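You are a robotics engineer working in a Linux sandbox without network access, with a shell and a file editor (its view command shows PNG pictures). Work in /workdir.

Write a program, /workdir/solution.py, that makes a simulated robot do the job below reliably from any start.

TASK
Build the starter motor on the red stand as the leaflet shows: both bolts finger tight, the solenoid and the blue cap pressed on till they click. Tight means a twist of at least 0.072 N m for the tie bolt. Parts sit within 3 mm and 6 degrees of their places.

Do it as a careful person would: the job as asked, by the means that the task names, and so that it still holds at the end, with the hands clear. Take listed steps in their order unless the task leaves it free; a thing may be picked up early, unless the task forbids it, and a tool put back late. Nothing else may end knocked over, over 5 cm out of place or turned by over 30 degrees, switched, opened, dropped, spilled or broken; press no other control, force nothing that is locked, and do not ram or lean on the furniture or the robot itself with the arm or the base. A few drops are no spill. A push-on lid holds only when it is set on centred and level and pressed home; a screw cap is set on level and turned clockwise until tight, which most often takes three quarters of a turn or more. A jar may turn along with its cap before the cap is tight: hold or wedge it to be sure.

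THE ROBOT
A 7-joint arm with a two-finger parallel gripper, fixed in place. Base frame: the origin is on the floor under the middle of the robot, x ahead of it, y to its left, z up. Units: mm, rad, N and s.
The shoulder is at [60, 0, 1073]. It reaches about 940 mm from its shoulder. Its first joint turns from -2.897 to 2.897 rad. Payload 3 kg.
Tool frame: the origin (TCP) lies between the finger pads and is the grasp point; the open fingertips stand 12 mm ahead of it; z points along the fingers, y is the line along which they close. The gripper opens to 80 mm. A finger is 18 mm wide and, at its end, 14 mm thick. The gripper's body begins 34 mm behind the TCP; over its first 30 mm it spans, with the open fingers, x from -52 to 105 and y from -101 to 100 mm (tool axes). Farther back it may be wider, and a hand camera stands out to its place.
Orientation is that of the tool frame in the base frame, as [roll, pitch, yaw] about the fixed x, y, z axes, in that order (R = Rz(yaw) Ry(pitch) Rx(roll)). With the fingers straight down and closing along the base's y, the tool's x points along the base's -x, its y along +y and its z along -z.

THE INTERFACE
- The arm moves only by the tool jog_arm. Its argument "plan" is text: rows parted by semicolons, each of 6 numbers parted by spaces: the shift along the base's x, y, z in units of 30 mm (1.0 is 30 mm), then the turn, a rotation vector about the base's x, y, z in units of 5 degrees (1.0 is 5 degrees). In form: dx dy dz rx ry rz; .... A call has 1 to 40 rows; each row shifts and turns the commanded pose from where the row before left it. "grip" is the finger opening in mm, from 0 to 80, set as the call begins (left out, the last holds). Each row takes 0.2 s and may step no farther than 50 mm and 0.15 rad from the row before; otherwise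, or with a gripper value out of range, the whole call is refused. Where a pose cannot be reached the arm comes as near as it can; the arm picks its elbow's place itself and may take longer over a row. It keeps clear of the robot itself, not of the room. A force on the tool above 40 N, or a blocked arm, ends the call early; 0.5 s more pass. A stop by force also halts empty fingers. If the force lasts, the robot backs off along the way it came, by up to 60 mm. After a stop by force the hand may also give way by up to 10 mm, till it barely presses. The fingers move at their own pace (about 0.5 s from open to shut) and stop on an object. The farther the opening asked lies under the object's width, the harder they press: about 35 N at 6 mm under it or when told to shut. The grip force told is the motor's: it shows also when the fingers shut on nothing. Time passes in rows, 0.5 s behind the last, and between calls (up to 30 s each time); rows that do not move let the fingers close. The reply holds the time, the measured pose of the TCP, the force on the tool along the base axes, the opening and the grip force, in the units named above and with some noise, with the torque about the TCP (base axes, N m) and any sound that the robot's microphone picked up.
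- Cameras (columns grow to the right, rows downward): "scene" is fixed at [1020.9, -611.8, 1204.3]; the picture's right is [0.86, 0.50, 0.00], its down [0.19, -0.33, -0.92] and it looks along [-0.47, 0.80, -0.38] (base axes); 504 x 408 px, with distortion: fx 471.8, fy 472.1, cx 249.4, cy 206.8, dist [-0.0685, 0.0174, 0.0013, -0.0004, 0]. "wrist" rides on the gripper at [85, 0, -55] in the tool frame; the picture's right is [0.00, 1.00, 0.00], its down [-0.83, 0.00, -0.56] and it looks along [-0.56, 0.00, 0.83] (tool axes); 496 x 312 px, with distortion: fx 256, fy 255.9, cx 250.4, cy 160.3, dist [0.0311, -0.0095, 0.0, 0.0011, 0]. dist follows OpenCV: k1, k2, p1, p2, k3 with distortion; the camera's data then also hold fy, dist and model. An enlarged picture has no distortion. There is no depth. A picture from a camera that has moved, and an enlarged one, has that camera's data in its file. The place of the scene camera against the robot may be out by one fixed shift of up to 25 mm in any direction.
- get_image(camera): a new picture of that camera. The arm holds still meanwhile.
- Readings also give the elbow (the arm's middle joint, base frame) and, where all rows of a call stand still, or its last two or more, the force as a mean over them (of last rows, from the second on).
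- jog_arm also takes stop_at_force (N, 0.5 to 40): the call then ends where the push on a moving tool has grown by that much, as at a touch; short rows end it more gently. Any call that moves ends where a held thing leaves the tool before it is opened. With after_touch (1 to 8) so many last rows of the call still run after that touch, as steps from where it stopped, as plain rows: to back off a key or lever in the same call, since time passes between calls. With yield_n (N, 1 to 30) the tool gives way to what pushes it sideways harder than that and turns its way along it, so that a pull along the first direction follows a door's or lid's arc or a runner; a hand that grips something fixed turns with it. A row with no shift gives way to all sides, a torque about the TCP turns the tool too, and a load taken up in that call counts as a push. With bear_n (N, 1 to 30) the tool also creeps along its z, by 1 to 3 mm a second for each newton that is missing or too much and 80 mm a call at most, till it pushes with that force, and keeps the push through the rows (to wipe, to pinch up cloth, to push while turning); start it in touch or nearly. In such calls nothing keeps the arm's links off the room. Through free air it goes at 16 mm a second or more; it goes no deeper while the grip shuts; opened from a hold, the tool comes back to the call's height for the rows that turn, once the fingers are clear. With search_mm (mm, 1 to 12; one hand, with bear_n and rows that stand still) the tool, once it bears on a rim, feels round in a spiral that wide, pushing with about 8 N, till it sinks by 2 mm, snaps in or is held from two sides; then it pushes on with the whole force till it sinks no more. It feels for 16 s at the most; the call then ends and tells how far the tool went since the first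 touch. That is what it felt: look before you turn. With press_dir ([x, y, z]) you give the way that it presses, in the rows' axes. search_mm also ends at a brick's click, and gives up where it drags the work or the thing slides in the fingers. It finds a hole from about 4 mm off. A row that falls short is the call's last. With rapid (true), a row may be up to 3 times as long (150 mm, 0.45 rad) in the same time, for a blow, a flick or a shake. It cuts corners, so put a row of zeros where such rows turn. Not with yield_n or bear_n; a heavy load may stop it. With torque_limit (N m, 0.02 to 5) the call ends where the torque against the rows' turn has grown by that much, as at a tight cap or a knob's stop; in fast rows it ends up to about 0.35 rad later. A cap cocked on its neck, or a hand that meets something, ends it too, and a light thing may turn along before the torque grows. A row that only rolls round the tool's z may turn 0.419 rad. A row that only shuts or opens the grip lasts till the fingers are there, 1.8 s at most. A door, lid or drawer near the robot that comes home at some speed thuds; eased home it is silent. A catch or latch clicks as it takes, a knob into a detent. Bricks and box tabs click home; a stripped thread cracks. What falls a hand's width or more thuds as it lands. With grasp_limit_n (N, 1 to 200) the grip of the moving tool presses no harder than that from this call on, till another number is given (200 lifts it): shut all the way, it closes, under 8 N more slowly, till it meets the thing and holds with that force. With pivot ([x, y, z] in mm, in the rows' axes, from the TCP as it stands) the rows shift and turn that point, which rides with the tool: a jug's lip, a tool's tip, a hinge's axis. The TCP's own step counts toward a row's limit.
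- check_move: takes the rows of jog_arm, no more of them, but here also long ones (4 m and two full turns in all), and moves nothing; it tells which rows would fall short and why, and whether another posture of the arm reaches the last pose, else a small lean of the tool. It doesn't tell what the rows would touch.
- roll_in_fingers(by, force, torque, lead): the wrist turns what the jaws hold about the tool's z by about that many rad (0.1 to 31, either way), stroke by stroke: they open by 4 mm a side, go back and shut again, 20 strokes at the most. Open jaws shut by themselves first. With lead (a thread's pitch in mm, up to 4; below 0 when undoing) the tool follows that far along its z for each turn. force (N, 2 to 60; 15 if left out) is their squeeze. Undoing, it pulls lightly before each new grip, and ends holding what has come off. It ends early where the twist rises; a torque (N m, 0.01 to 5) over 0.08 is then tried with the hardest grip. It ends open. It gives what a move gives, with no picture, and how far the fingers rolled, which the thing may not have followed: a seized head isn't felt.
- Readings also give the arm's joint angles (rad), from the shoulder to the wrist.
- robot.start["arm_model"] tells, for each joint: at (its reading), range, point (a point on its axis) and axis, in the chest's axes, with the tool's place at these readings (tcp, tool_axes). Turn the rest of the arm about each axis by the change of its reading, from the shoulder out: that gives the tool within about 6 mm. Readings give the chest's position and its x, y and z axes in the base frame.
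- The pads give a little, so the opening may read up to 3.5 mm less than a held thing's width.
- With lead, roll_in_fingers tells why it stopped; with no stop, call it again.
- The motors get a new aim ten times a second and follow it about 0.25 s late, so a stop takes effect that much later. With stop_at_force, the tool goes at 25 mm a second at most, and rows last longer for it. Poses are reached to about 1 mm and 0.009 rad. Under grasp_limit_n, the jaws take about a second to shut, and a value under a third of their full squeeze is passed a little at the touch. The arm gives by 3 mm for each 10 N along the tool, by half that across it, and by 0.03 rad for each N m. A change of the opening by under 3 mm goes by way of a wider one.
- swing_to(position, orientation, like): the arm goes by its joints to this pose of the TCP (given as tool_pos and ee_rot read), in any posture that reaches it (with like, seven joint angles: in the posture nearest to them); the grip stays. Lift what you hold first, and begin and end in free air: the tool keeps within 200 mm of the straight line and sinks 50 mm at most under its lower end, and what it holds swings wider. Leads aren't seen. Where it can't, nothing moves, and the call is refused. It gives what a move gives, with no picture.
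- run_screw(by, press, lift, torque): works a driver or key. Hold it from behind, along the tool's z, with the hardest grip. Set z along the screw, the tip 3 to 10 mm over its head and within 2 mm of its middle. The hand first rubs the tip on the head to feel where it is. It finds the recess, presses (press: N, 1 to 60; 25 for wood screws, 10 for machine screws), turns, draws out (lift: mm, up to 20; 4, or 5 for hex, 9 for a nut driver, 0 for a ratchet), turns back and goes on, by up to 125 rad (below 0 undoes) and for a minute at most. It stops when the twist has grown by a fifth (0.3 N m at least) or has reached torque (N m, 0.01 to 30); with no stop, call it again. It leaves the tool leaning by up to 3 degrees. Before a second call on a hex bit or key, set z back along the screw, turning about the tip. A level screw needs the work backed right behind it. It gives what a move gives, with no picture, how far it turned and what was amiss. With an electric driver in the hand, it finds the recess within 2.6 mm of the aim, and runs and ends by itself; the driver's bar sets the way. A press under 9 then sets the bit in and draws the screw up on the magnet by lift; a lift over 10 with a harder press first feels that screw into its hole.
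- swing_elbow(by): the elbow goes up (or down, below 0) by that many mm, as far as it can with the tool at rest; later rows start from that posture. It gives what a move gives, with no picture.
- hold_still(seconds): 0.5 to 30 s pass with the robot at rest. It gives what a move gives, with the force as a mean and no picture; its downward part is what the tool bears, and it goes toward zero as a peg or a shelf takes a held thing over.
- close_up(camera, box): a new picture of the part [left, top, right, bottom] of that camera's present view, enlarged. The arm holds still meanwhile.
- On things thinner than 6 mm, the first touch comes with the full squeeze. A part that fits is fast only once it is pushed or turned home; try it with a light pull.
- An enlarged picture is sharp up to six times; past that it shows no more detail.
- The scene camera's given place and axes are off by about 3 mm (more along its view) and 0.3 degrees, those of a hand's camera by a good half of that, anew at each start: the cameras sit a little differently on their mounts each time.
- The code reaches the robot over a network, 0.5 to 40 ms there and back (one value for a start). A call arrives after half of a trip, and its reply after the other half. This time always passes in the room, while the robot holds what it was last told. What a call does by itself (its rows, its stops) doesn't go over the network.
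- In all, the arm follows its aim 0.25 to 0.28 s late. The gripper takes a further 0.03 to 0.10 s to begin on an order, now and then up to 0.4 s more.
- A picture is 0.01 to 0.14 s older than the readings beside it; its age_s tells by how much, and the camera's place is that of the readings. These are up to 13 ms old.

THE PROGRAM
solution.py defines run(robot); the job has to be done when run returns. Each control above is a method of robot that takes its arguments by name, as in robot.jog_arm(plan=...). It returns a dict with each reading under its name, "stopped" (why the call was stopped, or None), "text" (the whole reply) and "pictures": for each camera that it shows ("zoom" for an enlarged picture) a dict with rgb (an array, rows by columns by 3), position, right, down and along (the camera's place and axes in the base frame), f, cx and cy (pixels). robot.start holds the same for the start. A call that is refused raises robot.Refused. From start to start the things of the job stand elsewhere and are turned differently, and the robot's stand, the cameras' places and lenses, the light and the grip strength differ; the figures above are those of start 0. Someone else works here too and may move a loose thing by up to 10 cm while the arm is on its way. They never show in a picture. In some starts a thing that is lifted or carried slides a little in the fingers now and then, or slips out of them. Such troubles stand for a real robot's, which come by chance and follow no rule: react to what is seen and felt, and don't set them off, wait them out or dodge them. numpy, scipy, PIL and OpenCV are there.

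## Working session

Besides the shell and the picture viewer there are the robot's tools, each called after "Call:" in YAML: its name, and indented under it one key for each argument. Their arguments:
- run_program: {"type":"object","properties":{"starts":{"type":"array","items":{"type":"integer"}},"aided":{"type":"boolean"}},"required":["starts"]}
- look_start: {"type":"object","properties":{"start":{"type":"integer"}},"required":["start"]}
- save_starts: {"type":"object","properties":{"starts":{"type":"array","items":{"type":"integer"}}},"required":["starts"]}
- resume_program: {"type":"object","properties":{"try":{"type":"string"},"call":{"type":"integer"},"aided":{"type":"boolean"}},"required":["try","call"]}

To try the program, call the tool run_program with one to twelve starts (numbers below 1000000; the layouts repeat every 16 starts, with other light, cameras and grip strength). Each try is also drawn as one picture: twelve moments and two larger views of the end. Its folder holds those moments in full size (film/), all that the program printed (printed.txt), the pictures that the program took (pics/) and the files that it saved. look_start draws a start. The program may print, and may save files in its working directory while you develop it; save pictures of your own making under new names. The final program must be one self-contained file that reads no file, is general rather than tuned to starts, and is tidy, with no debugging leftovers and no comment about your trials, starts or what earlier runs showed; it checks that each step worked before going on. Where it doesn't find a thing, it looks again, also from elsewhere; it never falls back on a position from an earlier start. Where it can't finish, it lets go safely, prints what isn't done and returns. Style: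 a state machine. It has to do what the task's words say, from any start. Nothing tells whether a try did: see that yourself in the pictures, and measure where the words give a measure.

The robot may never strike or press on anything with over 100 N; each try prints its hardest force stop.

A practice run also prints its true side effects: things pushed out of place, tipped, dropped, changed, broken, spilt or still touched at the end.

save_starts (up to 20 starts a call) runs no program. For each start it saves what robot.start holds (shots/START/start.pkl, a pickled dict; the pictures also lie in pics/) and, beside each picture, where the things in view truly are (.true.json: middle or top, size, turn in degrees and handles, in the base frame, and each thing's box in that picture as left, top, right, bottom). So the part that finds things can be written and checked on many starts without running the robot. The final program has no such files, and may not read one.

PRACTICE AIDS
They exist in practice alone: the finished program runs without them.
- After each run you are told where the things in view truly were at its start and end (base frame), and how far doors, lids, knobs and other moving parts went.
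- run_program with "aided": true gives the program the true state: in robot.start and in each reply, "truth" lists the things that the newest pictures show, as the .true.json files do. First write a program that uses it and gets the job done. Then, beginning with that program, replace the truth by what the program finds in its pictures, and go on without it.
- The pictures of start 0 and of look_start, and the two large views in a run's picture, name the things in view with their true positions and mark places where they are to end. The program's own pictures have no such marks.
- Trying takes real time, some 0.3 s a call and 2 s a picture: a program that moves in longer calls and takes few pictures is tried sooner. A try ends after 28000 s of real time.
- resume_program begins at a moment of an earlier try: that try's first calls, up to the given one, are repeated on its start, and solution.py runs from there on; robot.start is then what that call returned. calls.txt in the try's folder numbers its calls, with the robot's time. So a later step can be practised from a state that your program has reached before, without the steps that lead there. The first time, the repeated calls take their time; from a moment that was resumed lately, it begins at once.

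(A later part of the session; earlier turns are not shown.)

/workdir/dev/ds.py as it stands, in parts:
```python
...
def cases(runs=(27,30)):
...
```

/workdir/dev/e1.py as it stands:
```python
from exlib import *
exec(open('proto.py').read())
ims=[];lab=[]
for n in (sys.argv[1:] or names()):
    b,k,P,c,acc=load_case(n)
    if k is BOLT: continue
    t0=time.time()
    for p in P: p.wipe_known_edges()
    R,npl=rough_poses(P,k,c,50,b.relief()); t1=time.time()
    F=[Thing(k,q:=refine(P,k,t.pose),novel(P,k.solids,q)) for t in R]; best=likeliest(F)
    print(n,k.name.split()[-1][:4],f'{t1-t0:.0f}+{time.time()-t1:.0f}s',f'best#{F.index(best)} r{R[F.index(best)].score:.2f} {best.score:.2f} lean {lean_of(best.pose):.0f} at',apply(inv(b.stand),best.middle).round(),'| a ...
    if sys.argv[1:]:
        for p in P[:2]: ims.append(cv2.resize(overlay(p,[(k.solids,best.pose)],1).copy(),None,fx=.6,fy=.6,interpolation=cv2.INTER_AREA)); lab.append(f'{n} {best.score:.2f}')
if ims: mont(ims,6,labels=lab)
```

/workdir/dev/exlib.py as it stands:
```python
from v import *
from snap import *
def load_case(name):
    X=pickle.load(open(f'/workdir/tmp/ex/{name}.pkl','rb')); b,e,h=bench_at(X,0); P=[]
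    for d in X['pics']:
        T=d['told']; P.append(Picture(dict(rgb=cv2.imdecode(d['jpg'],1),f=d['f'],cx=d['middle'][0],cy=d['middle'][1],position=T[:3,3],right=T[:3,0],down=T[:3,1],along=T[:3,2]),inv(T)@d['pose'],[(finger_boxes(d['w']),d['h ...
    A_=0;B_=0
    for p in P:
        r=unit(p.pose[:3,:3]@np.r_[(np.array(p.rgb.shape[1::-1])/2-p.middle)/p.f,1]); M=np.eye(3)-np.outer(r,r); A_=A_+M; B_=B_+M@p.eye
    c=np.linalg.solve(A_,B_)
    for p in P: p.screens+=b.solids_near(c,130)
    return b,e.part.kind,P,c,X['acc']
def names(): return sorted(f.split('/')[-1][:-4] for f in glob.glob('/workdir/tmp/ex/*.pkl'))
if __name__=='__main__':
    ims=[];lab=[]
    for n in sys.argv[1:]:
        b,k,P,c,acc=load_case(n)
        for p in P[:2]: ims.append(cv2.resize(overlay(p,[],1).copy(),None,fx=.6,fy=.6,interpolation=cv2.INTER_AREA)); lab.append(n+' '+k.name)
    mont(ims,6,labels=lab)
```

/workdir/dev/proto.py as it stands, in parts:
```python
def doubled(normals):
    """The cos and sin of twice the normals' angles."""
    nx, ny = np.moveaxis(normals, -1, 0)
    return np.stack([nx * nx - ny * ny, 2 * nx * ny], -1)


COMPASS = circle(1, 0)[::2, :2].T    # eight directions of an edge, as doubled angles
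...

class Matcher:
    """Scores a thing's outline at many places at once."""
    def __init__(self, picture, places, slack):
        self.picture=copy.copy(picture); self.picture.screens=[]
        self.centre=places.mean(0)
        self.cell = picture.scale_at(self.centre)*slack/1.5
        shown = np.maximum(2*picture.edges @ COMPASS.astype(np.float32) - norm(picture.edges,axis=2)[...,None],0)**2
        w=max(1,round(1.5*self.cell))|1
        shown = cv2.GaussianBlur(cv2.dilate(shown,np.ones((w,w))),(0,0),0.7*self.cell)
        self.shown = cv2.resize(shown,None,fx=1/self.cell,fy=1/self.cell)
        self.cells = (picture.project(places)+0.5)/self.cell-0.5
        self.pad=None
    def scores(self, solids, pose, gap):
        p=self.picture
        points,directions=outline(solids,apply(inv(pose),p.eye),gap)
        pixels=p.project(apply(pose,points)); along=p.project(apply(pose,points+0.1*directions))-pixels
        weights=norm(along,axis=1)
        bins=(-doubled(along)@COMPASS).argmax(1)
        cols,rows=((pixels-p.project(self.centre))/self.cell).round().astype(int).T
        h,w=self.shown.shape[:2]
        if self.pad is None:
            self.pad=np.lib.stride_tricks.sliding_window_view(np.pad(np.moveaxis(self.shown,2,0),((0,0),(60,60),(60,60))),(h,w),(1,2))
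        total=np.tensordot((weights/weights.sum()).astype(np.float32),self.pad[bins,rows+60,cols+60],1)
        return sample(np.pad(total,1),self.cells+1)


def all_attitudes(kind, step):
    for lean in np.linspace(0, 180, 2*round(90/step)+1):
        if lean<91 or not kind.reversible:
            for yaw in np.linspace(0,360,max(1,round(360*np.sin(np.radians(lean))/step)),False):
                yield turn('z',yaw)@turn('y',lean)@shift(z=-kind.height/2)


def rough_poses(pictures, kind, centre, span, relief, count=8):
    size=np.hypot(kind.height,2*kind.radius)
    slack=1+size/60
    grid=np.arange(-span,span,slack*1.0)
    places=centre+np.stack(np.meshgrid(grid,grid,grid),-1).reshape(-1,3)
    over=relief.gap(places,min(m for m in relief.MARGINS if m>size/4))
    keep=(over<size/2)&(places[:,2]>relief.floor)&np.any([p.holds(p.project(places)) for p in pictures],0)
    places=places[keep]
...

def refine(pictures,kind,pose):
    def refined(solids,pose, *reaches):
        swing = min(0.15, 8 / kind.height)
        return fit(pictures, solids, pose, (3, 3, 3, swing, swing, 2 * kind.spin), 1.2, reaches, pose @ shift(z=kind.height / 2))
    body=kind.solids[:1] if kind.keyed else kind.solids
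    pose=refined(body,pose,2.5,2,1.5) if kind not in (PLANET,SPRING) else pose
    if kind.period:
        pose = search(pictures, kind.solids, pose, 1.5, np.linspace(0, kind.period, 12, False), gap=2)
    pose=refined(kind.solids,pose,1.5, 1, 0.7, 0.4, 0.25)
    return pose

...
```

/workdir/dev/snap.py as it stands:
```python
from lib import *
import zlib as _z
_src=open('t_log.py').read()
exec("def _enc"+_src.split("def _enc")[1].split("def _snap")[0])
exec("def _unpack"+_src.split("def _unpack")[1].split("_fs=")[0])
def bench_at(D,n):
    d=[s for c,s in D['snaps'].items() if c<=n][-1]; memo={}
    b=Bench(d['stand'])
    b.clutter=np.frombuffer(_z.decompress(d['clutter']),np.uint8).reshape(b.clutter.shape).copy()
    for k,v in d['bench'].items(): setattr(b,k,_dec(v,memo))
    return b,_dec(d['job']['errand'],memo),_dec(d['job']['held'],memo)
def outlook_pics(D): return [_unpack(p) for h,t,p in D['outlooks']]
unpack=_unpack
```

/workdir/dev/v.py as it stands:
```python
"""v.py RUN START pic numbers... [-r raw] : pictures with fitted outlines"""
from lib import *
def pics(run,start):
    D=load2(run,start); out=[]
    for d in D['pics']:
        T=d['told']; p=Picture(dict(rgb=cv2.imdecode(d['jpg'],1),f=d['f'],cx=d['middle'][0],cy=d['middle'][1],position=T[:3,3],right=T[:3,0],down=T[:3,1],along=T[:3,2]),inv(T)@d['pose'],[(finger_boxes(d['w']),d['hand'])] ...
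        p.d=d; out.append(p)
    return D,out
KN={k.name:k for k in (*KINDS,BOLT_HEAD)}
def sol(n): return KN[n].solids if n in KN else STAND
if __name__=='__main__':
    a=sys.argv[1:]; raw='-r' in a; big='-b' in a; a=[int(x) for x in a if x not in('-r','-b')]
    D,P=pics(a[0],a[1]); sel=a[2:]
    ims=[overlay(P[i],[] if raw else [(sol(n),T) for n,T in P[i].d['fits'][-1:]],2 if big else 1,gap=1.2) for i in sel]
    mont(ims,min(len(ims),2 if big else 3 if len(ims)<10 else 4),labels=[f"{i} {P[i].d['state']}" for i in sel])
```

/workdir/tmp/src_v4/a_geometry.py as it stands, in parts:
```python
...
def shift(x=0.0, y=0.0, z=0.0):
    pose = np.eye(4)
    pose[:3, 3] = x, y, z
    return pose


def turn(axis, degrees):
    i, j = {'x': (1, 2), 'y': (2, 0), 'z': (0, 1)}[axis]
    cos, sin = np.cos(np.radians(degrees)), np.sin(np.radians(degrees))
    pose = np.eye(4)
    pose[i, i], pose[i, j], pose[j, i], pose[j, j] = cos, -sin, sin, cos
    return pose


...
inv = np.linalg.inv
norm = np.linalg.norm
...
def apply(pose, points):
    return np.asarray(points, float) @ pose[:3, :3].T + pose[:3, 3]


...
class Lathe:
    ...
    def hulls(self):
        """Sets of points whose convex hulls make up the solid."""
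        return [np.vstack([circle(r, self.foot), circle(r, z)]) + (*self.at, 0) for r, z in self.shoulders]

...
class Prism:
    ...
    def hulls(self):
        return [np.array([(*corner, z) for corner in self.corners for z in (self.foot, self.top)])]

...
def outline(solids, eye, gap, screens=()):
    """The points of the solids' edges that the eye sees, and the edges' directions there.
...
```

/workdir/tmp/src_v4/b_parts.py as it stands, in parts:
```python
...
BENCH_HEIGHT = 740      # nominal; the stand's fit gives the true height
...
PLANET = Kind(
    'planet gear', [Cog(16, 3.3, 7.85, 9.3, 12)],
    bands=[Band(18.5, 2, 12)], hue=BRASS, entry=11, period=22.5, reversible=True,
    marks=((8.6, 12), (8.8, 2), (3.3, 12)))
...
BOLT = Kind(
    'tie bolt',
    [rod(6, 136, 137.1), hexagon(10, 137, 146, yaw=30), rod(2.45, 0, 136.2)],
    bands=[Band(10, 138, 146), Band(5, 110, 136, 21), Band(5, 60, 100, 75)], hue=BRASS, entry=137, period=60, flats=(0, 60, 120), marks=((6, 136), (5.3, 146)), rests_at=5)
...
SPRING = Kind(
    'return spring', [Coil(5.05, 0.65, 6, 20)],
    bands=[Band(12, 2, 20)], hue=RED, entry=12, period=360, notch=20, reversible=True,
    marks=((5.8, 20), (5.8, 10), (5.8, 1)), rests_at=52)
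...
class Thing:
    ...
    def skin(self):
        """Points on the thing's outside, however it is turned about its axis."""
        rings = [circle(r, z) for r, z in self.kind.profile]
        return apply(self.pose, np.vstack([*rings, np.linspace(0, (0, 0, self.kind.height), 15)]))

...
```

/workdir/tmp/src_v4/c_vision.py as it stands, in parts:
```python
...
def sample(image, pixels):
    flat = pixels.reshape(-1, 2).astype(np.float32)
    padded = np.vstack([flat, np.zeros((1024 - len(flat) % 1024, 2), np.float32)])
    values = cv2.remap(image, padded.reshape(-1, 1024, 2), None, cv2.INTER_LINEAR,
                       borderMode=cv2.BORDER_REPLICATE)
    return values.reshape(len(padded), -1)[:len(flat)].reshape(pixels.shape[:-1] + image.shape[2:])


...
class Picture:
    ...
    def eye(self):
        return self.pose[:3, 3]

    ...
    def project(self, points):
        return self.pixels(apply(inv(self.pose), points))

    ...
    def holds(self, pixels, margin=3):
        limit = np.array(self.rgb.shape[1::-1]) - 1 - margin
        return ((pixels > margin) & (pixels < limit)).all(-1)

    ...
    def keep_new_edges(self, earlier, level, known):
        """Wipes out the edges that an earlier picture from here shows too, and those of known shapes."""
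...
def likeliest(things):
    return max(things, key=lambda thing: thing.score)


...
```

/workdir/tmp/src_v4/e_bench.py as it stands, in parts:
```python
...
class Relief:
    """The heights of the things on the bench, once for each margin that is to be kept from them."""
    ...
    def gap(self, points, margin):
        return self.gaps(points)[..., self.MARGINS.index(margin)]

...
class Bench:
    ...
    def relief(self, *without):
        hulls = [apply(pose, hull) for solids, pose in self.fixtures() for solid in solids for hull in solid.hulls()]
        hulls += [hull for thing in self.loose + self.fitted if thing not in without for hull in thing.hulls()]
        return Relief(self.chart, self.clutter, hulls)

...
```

```bash
cd /workdir/dev && python3 - <<'E'
s=open('proto.py').read()
i=s.index('class Matcher'); j=s.index('def refine(')
s=s[:i]+'''class Matcher:
    """Tells how well a picture shows an outline, to within some slack, at many places at once."""
    BORDER = 120

    def __init__(self, picture, slack):
        self.picture, self.slack = picture, slack
        self.cell = slack / 1.5 * picture.f / (picture.eye[2] - BENCH_HEIGHT)
        shown = np.maximum(2 * picture.edges @ COMPASS - norm(picture.edges, axis=2, keepdims=True), 0) ** 2
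        shown = cv2.dilate(shown.astype(np.float32), np.ones((round(1.5 * self.cell) | 1,) * 2))
        shown = cv2.resize(cv2.GaussianBlur(shown, (0, 0), 0.7 * self.cell), None, fx=1 / self.cell, fy=1 / self.cell)
        self.size = np.array(shown.shape[1::-1])
        self.shown = np.pad(np.moveaxis(shown, 2, 0), [(0,), (self.BORDER,), (self.BORDER,)])

    def scores(self, solids, attitudes, places):
        picture, centre = self.picture, places.mean(0)
        cells = np.clip((picture.project(places) + 0.5) / self.cell - 0.5, -20, self.size + 20)
        first = np.floor(cells.min(0)).astype(int)
        windows = np.lib.stride_tricks.sliding_window_view(self.shown, (cells - first).max(0).astype(int)[::-1] + 2, (1, 2))
        for attitude in attitudes:
            pose = shift(*centre) @ attitude
            points, directions = outline(solids, apply(inv(pose), picture.eye), max(1.3 * self.slack, 1.2))
            pixels = picture.project(apply(pose, points))
            along = picture.project(apply(pose, points + 0.1 * directions)) - pixels
            corners = ((pixels - picture.project(centre)) / self.cell).round().astype(int) + first + self.BORDER
            columns, rows = np.clip(corners, 0, np.array(windows.shape[2:0:-1]) - 1).T
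            weights = norm(along, axis=1).astype(np.float32)
            total = np.tensordot(weights / weights.sum(), windows[(-doubled(along) @ COMPASS).argmax(1), rows, columns], 1)
            yield sample(total, cells - first)


def attitudes_within(most, step):
    for lean in np.linspace(0, most, 2*round(most/2/step)+1):
        for yaw in np.linspace(0,360,max(1,round(360*np.sin(np.radians(lean))/step)),False):
            yield turn('z',yaw)@turn('y',lean)


def rough_poses(pictures, kind, centre, span, relief, count=10):
    size=np.hypot(kind.height,2*kind.radius)
    slack, step=1+size/60, np.clip(700/size,9,20)
    body=kind.solids[:1] if kind.keyed else kind.solids
    def best(matchers, centre, span, attitudes):
        grid=np.arange(-span,span,matchers[0].slack*0.8)
        places=centre+np.stack(np.meshgrid(grid,grid,grid),-1).reshape(-1,3)
        if span>20:
            over=relief.gap(places,min(m for m in relief.MARGINS if m>size/4))
            places=places[(over<size/2)&(places[:,2]>relief.floor)]
        attitudes=[a@shift(z=-kind.height/2) for a in attitudes]
        for att,*s in zip(attitudes,*(m.scores(body,attitudes,places) for m in matchers)):
            s=np.mean(s,0)*(places[:,2]+Thing(kind,att).skin()[:,2].min()>relief.floor-2*slack)
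            yield Thing(kind,shift(*places[s.argmax()])@att,s.max())
    found=list(best([Matcher(p,slack) for p in pictures],centre,span,attitudes_within(90 if kind.reversible else 180,step)))
    out=[]
    for t in sorted(found,key=lambda t:-t.score):
        if all(norm(t.middle-o.middle)>size/8 or t.pose[:3,2]@o.pose[:3,2]<np.cos(np.radians(1.8*step)) for o in out): out.append(t)
        if len(out)==count: break
    M=[Matcher(p,slack/3) for p in pictures]
    out=[likeliest(best(M,t.middle,1.7*slack,[shift(*-t.pose[:3,3])@t.pose@a for a in attitudes_within(1.2*step,step/3.3)])) for t in out]
    return sorted(out,key=lambda t:-t.score)[:4],0


'''+s[j:]
s=s.replace("    pose=refined(body,pose,2.5,2,1.5) if kind not in (PLANET,SPRING) else pose\n","").replace("pose,1.5, 1, 0.7, 0.4, 0.25)","pose,1, 0.7, 0.5, 0.4, 0.25)")
open('proto.py','w').write(s)
E
timeout 550 python3 e1.py 27_48_173 27_53_126 27_53_130 27_60_338  30_64_174 30_65_130 30_76_096 30_78_126 30_74_292 30_65_148 30_65_210 30_66_115 30_69_303 30_69_319 30_71_294 30_71_305 27_49_233 27_56_288 27_59_357 27_61_355 30_68_137
```

```text
27_48_173 gear 6+1s best#0 r0.35 0.47 lean 0 at [-10. -10. 104.] | acc 0.47 d0.0 lean 0
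27_53_126 carr 7+2s best#2 r0.35 0.55 lean 136 at [-123.  107.   29.] | acc -
27_53_130 carr 6+1s best#0 r0.47 0.53 lean 135 at [-123.  107.   30.] | acc -
27_60_338 arma 9+1s best#2 r0.12 0.06 lean 149 at [ 15. -11. 168.] | acc -
30_64_174 carr 7+1s best#3 r0.21 0.14 lean 6 at [-29. -16. 138.] | acc 0.04 d67.6 lean 2
30_65_130 carr 8+1s best#0 r0.38 0.42 lean 36 at [-35. -20.  77.] | acc 0.09 d65.6 lean 72
30_76_096 driv 9+0s best#2 r0.14 0.14 lean 169 at [-26. -19. 131.] | acc 0.00 d67.1 lean 3
30_78_126 carr 7+1s best#2 r0.21 0.11 lean 82 at [-42. -37.  99.] | acc 0.01 d58.0 lean 1
30_74_292 arma 8+1s best#2 r0.23 0.12 lean 178 at [-240.  -28.   86.] | acc -
30_65_148 core 6+0s best#0 r0.50 0.54 lean 167 at [ 46. -32.  65.] | acc -
30_65_210 spri 3+1s best#2 r0.36 0.00 lean 76 at [-41.  -2.  16.] | acc -
30_66_115 driv 9+1s best#0 r0.34 0.48 lean 89 at [-158.  197.   18.] | acc -
30_69_303 spri 2+1s best#1 r0.58 0.36 lean 90 at [ 54. 118.   8.] | acc -
30_69_319 spri 3+1s best#0 r0.67 0.43 lean 90 at [ 52. 119.   6.] | acc 0.39 d0.5 lean 90
30_71_294 arma 9+1s best#2 r0.25 0.23 lean 96 at [-130.   37.   25.] | acc 0.39 d4.1 lean 90
30_71_305 arma 9+1s best#0 r0.60 0.42 lean 91 at [-117.  -38.   20.] | acc 0.30 d0.9 lean 89
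27_49_233 disc 4+1s best#0 r0.75 0.81 lean 0 at [ 50. 119.   6.] | acc 0.81 d0.0 lean 0
27_56_288 ring 4+2s best#0 r0.43 0.56 lean 2 at [239. -96.   7.] | acc 0.59 d0.2 lean 1
27_59_357 ring 4+3s best#0 r0.54 0.66 lean 0 at [  15. -107.    8.] | acc 0.67 d0.0 lean 0
27_61_355 brac 7+2s best#1 r0.41 0.65 lean 5 at [232.  35.  15.] | acc 0.56 d0.9 lean 1
30_68_137 carr 6+2s best#0 r0.37 0.54 lean 127 at [-124.  -34.   29.] | acc 0.43 d1.4 lean 131
```

View /workdir/tmp/m.png

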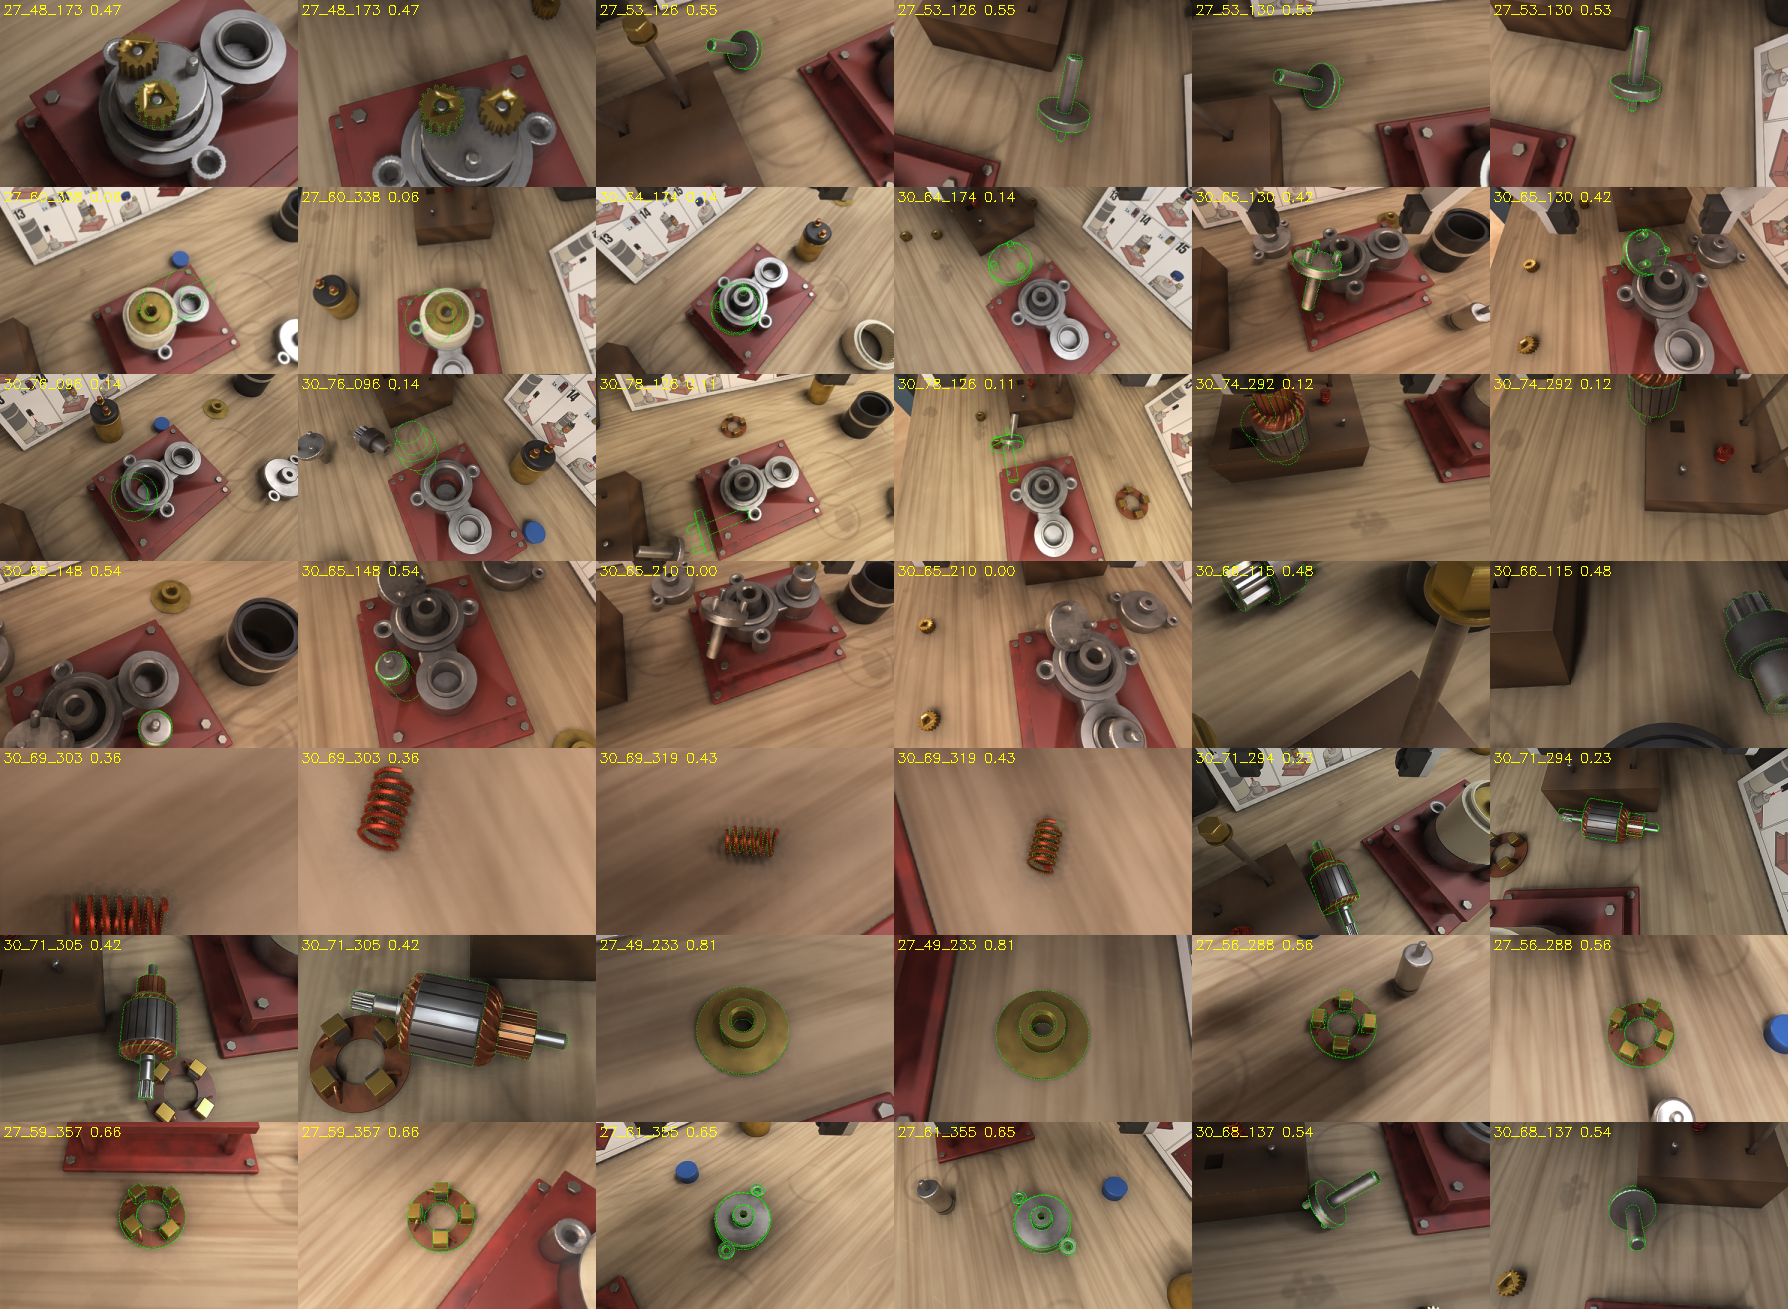

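```bash
cd /workdir/dev && cat > e2.py <<'E'
from ds import *
def news(self, picture, earlier, kind):
    known = [hull for thing in self.loose + self.fitted for hull in thing.hulls()]
    known += [apply(hand, hull * (1.2, 0.92, 1.1)) for fingers, hand in picture.screens for finger in fingers for hull in finger.hulls()]
    picture.keep_new_edges(earlier, self.height, known)
    size=np.hypot(kind.height,2*kind.radius)
    sc=picture.f / (picture.eye[2] - self.height); sig=size/4*sc
    E=cv2.GaussianBlur(np.dstack([picture.edges,norm(picture.edges, axis=2)]), (0, 0), sig)
    return (E[...,2]-(0 if kind is BOLT else 0.7)*norm(E[...,:2],axis=2))*sig
for c in cases():
    if not c['scans']: continue
    D=c['D']; b,e,h=bench_at(D,c['first']); O=outlook_pics(D); k=KN[c['scans'][0][3]]; size=np.hypot(k.height,2*k.radius)
    true=None
    if c['end']:
        b2,_,_=bench_at(D,c['end']); new=[t for t in b2.loose if t.kind is k and all(norm(t.pose-o.pose)>1e-3 for o in b.loose)]; true=new[0].middle if new else None
    R=b.relief()
    places=apply(b.stand,np.mgrid[-560:660:5,-235:330:5,5:260:10].reshape(3,-1).T)
    places=places[(R.gap(places,0)>0)&(R.gap(places,7)<size/2-7)&(Relief(b.chart,b.clutter,[]).gap(places*(1,1,0)+(0,0,b.height+30),0)>0)]
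    txt=''
    for i in range(0,min(len(c['scans']),15),5):
        tot=0;cnt=0
        for n,p,j,_ in c['scans'][i:i+5]:
            p=unpack(p); px=p.project(places); ok=p.holds(px); tot=tot+ok*sample(news(b,p,O[j],k),px); cnt=cnt+ok
        s=tot/(cnt+0.5); txt+=' |'
        for _ in range(3):
            q=places[s.argmax()]; txt+=f' {s.max():.2f}'+(f'*{norm(q-true):.0f}' if true is not None and norm(q-true)<70 else str(apply(inv(b.stand),q).round().astype(int).tolist()).replace(' ','') if s.max()>0.25 else ''); s[norm((places-q)[:,:2],axis=1)<25+size/2]=0
    print(c['run'],c['start'],c['call'],k.name.split()[-1][:4],txt,flush=True)
E
timeout 570 python3 e2.py
```

```text
27 48 408 bolt  | 1.66[-200,65,125] 1.40[-35,30,55] 1.28[-305,80,75] | 1.63[-170,70,125] 1.43[-140,165,5] 1.42[-95,325,115] | 1.02[-95,235,105] 0.83[185,175,85] 0.79*65
27 49 216 disc  | 6.34*6 1.01[45,60,65] 0.57[-40,35,55]
27 51 207 disc  | 6.03*5 0.80[-40,30,65] 0.45[205,75,85]
27 51 386 bolt  | 1.65[-25,45,75] 1.49*50 0.74[-285,170,5]
27 53 112 carr  | 5.64[-120,105,5] 0.55[-165,150,5] 0.43[-155,50,85] | 4.78[-115,105,15] 0.95[0,5,115] 0.92[-160,150,5] | 0.41[145,220,45] 0.35[80,220,25] 0.32[245,250,5]
27 56 273 ring  | 6.27*12 0.72*41 0.68[55,-15,95]
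27 56 340 bolt  | 4.09*2 2.95[35,-15,235] 1.89[-65,-20,75]
27 59 320 ring  | 6.56*10 0.46[-45,-35,75] 0.41*48
27 59 343 ring  | 6.86*7 0.43[-45,-30,75] 0.35[-45,25,75]
27 59 366 ring  | 6.69*8 0.53[-50,-30,45] 0.36[-45,25,75]
27 60 154 gear  | 0.18 0.17 0.15
27 60 331 arma  | 0.77[-40,25,65] 0.48[-315,85,65] 0.32[-250,30,105]
27 61 133 gear  | 1.21[110,5,5] 0.40[90,-60,45] 0.30[5,45,55]
27 61 337 brac  | 6.50*25 1.99*50 0.51[205,100,35]
27 61 427 bolt  | 1.80*68 1.65[-50,40,15] 0.96[-150,95,125]
30 64 84 driv  | 5.16*24 2.89[-200,125,25] 1.46*48
30 64 252 core  | 4.92*15 2.62[95,-180,5] 0.31[40,-185,5]
30 64 300 spri  | 2.04[-195,60,125] 1.60[-210,95,55] 1.47[85,-180,45]
30 65 112 carr  | 3.77[-35,-25,85] 0.87*39 0.49[20,-60,15]
30 65 142 core  | 4.59*5 1.87[-35,-15,95] 1.25[-25,-70,5]
30 65 195 spri  | 2.20[-260,95,5] 2.17[-25,-35,55] 1.98*8
30 66 87 driv  | 5.59*20 1.60[-235,75,185] 1.50*41
30 66 110 driv  | 6.47*22 1.73*44 1.68[-170,65,155]
30 66 185 carr  | 4.55*10 1.59[-60,-135,25] 0.89[0,0,105]
30 66 600 core  | 5.28*15 1.29*70 0.90[-50,25,25]
30 66 654 spri  | 1.23*13 0.70[-230,65,55] 0.54[-180,65,55]
30 68 121 carr  | 4.56*18 0.76*47 0.67[-155,25,85]
30 68 149 core  | 4.76*14 0.62[-5,5,115] 0.61[-165,-40,5]
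30 68 200 spri  | 2.87*6 0.77[-155,-45,35] 0.49[5,30,85]
30 69 91 driv  | 8.26*7 0.49[-40,180,5] 0.47[-25,60,75]
30 69 232 core  | 4.66*24 0.25[80,-50,75] 0.17
30 69 276 spri  | 0.50[40,0,85] 0.40*22 0.33[-55,60,15]
30 69 298 spri  | 0.53[40,0,75] 0.15 0.15
30 69 323 spri  | 0.60[245,300,5] 0.57[40,-5,85] 0.25
30 69 347 spri  | 0.58[45,-5,105] 0.34[-55,60,15] 0.20
30 70 165 core  | 7.43[245,-75,15] 5.25*14 1.31[290,-110,5]
30 70 219 spri  | 3.71*5 0.36[35,10,65] 0.25*66
30 71 113 carr  | 4.90*10 1.97[5,30,115] 0.90[-10,160,5]
30 71 276 arma  | 8.27*30 2.54[-150,-25,85] 1.26[-65,-5,55]
30 71 359 ring  | 6.51*15 1.05[-40,40,75] 0.72*50
30 71 580 spri  | 0.86[-185,65,55] 0.74[-45,35,55] 0.58[-35,-35,55]
30 73 302 ring  | 1.90*5 0.43[50,0,85] 0.41[140,220,25]
30 73 374 bolt  | 4.23*40 2.51[35,10,255] 2.27*59
30 73 576 core  | 3.93*14 0.14 0.11
30 73 629 spri  | 1.33*40 0.63[-55,-70,15] 0.56[-10,-45,55]
30 74 92 driv  | 6.69*23 1.56*45 0.47[45,-15,105]
30 74 274 arma  | 8.72[-235,-25,105] 1.54[-305,95,85] 1.18[-325,5,5] | 7.83[-230,-30,85] 2.31[-255,50,55] 0.66[-320,105,5] | 6.16[-250,-20,55] 2.04[-325,20,5] 0.62[-250,65,55]
30 74 507 arma  | 8.66[-235,-25,105] 1.51[-310,95,75] 1.21[-325,5,5] | 8.60[-235,-30,95] 2.07[-275,45,55] 0.59[-190,45,55] | 0.57[-315,85,75] 0.37*43 0.31[-50,-235,45]
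30 74 575 core  | 5.26*14 0.58[-40,30,55] 0.48[95,-25,75]
30 74 625 spri  | 1.00[-235,-35,35] 0.57[-35,35,55] 0.41[30,5,125] | 0.26[-15,220,15] 0.24 0.19 | 2.12[-240,-35,55] 1.31[-285,65,55] 0.55[-315,90,55]
30 76 179 core  | 4.31*14 0.52[35,10,75] 0.31[-10,195,65]
30 76 235 spri  | 2.85[-140,-70,5] 0.31[0,-40,75] 0.29[35,5,85]
30 78 226 core  | 4.64*24 0.98[285,-100,35] 0.44*35
30 78 275 spri  | 3.65*13 2.10[-150,-25,55] 1.50[-125,-55,15]
30 78 301 spri  | 3.00*5 2.35[-150,-25,45] 0.29[40,5,95]
30 79 92 driv  | 4.10*6 1.09*64 0.49[-145,75,85]
30 79 143 carr  | 3.61*10 0.77[-5,0,115] 0.57[-50,-50,15]
30 79 551 core  | 3.27*14 0.49[-30,45,75] 0.45[40,-15,85]
30 79 602 spri  | 0.61[40,5,85] 0.40[-60,-65,15] 0.37[-150,-30,15]
```

```bash
cd /workdir/dev && sed -i 's|R.gap(places,7)<size/2-7|R.gap(places,4)<size/2|; s|if not c\[.scans.\]: continue|if not c["scans"] or c["scans"][0][3] not in("planet gear","return spring","tie bolt"): continue|' e2.py && timeout 570 python3 e2.py; python3 exlib.py 27_48_502 27_51_402 27_61_453 27_56_357 30_73_400 30_73_418 30_73_477 30_64_315 30_71_599 30_79_619 30_76_252 30_66_672
```

```text
27 48 408 bolt  | 1.66[-200,65,125] 1.43[-50,5,125] 1.28[-305,80,75] | 1.63[-170,70,125] 1.43[-140,165,5] 1.42[-95,325,115] | 1.02[-95,235,105] 0.83[185,175,85] 0.79*65
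27 51 386 bolt  | 1.65[-25,45,75] 1.49*50 0.74[-285,170,5]
27 56 340 bolt  | 4.09*2 2.86[35,0,205] 1.89[-65,-20,75]
27 60 154 gear  | 4.41*1 0.18 0.17
27 61 133 gear  | 4.75*3 1.21[110,5,5] 0.37[95,-60,15]
27 61 427 bolt  | 1.80*68 1.65[-50,40,15] 0.95[-350,75,5]
30 64 300 spri  | 4.70*2 2.12[-210,125,5] 1.69[-190,60,135]
30 65 195 spri  | 2.20[-260,95,5] 2.17[-25,-35,55] 1.98*8
30 66 654 spri  | 3.88*6 0.70[-230,65,55] 0.57[-180,65,65]
30 68 200 spri  | 2.87*6 0.77[-155,-45,35] 0.49[5,30,85]
30 69 276 spri  | 3.73*9 0.50[40,0,85] 0.33[-55,60,15]
30 69 298 spri  | 3.57*2 0.53[40,0,75] 0.15
30 69 323 spri  | 3.43*1 0.60[245,300,5] 0.57[40,-5,85]
30 69 347 spri  | 4.04*3 0.58[45,-5,105] 0.34[-55,60,15]
30 70 219 spri  | 3.71*5 3.34[260,-80,5] 1.13[285,-110,5]
30 71 580 spri  | 4.30*2 0.86[-185,65,55] 0.74[-45,35,55]
30 73 374 bolt  | 4.23*40 2.27*59 2.26[30,15,255]
30 73 629 spri  | 1.33*40 0.87[-170,-235,5] 0.63[-55,-70,15]
30 74 625 spri  | 3.63[-235,-100,5] 3.42[-245,-60,5] 1.51[-240,-140,5] | 2.03[-235,-125,5] 0.26[-15,220,15] 0.26[175,-150,5] | 3.46[-235,-80,5] 2.47[-240,-35,65] 1.31[-285,65,55]
30 76 235 spri  | 4.58*6 3.07[-140,-75,5] 2.60*62
30 78 275 spri  | 3.88*5 2.92[-135,-30,5] 1.50[-325,45,5]
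30 78 301 spri  | 3.93*3 2.53*55 0.70*40
30 79 602 spri  | 4.13*6 0.61[40,5,85] 0.40[-60,-65,15]
```

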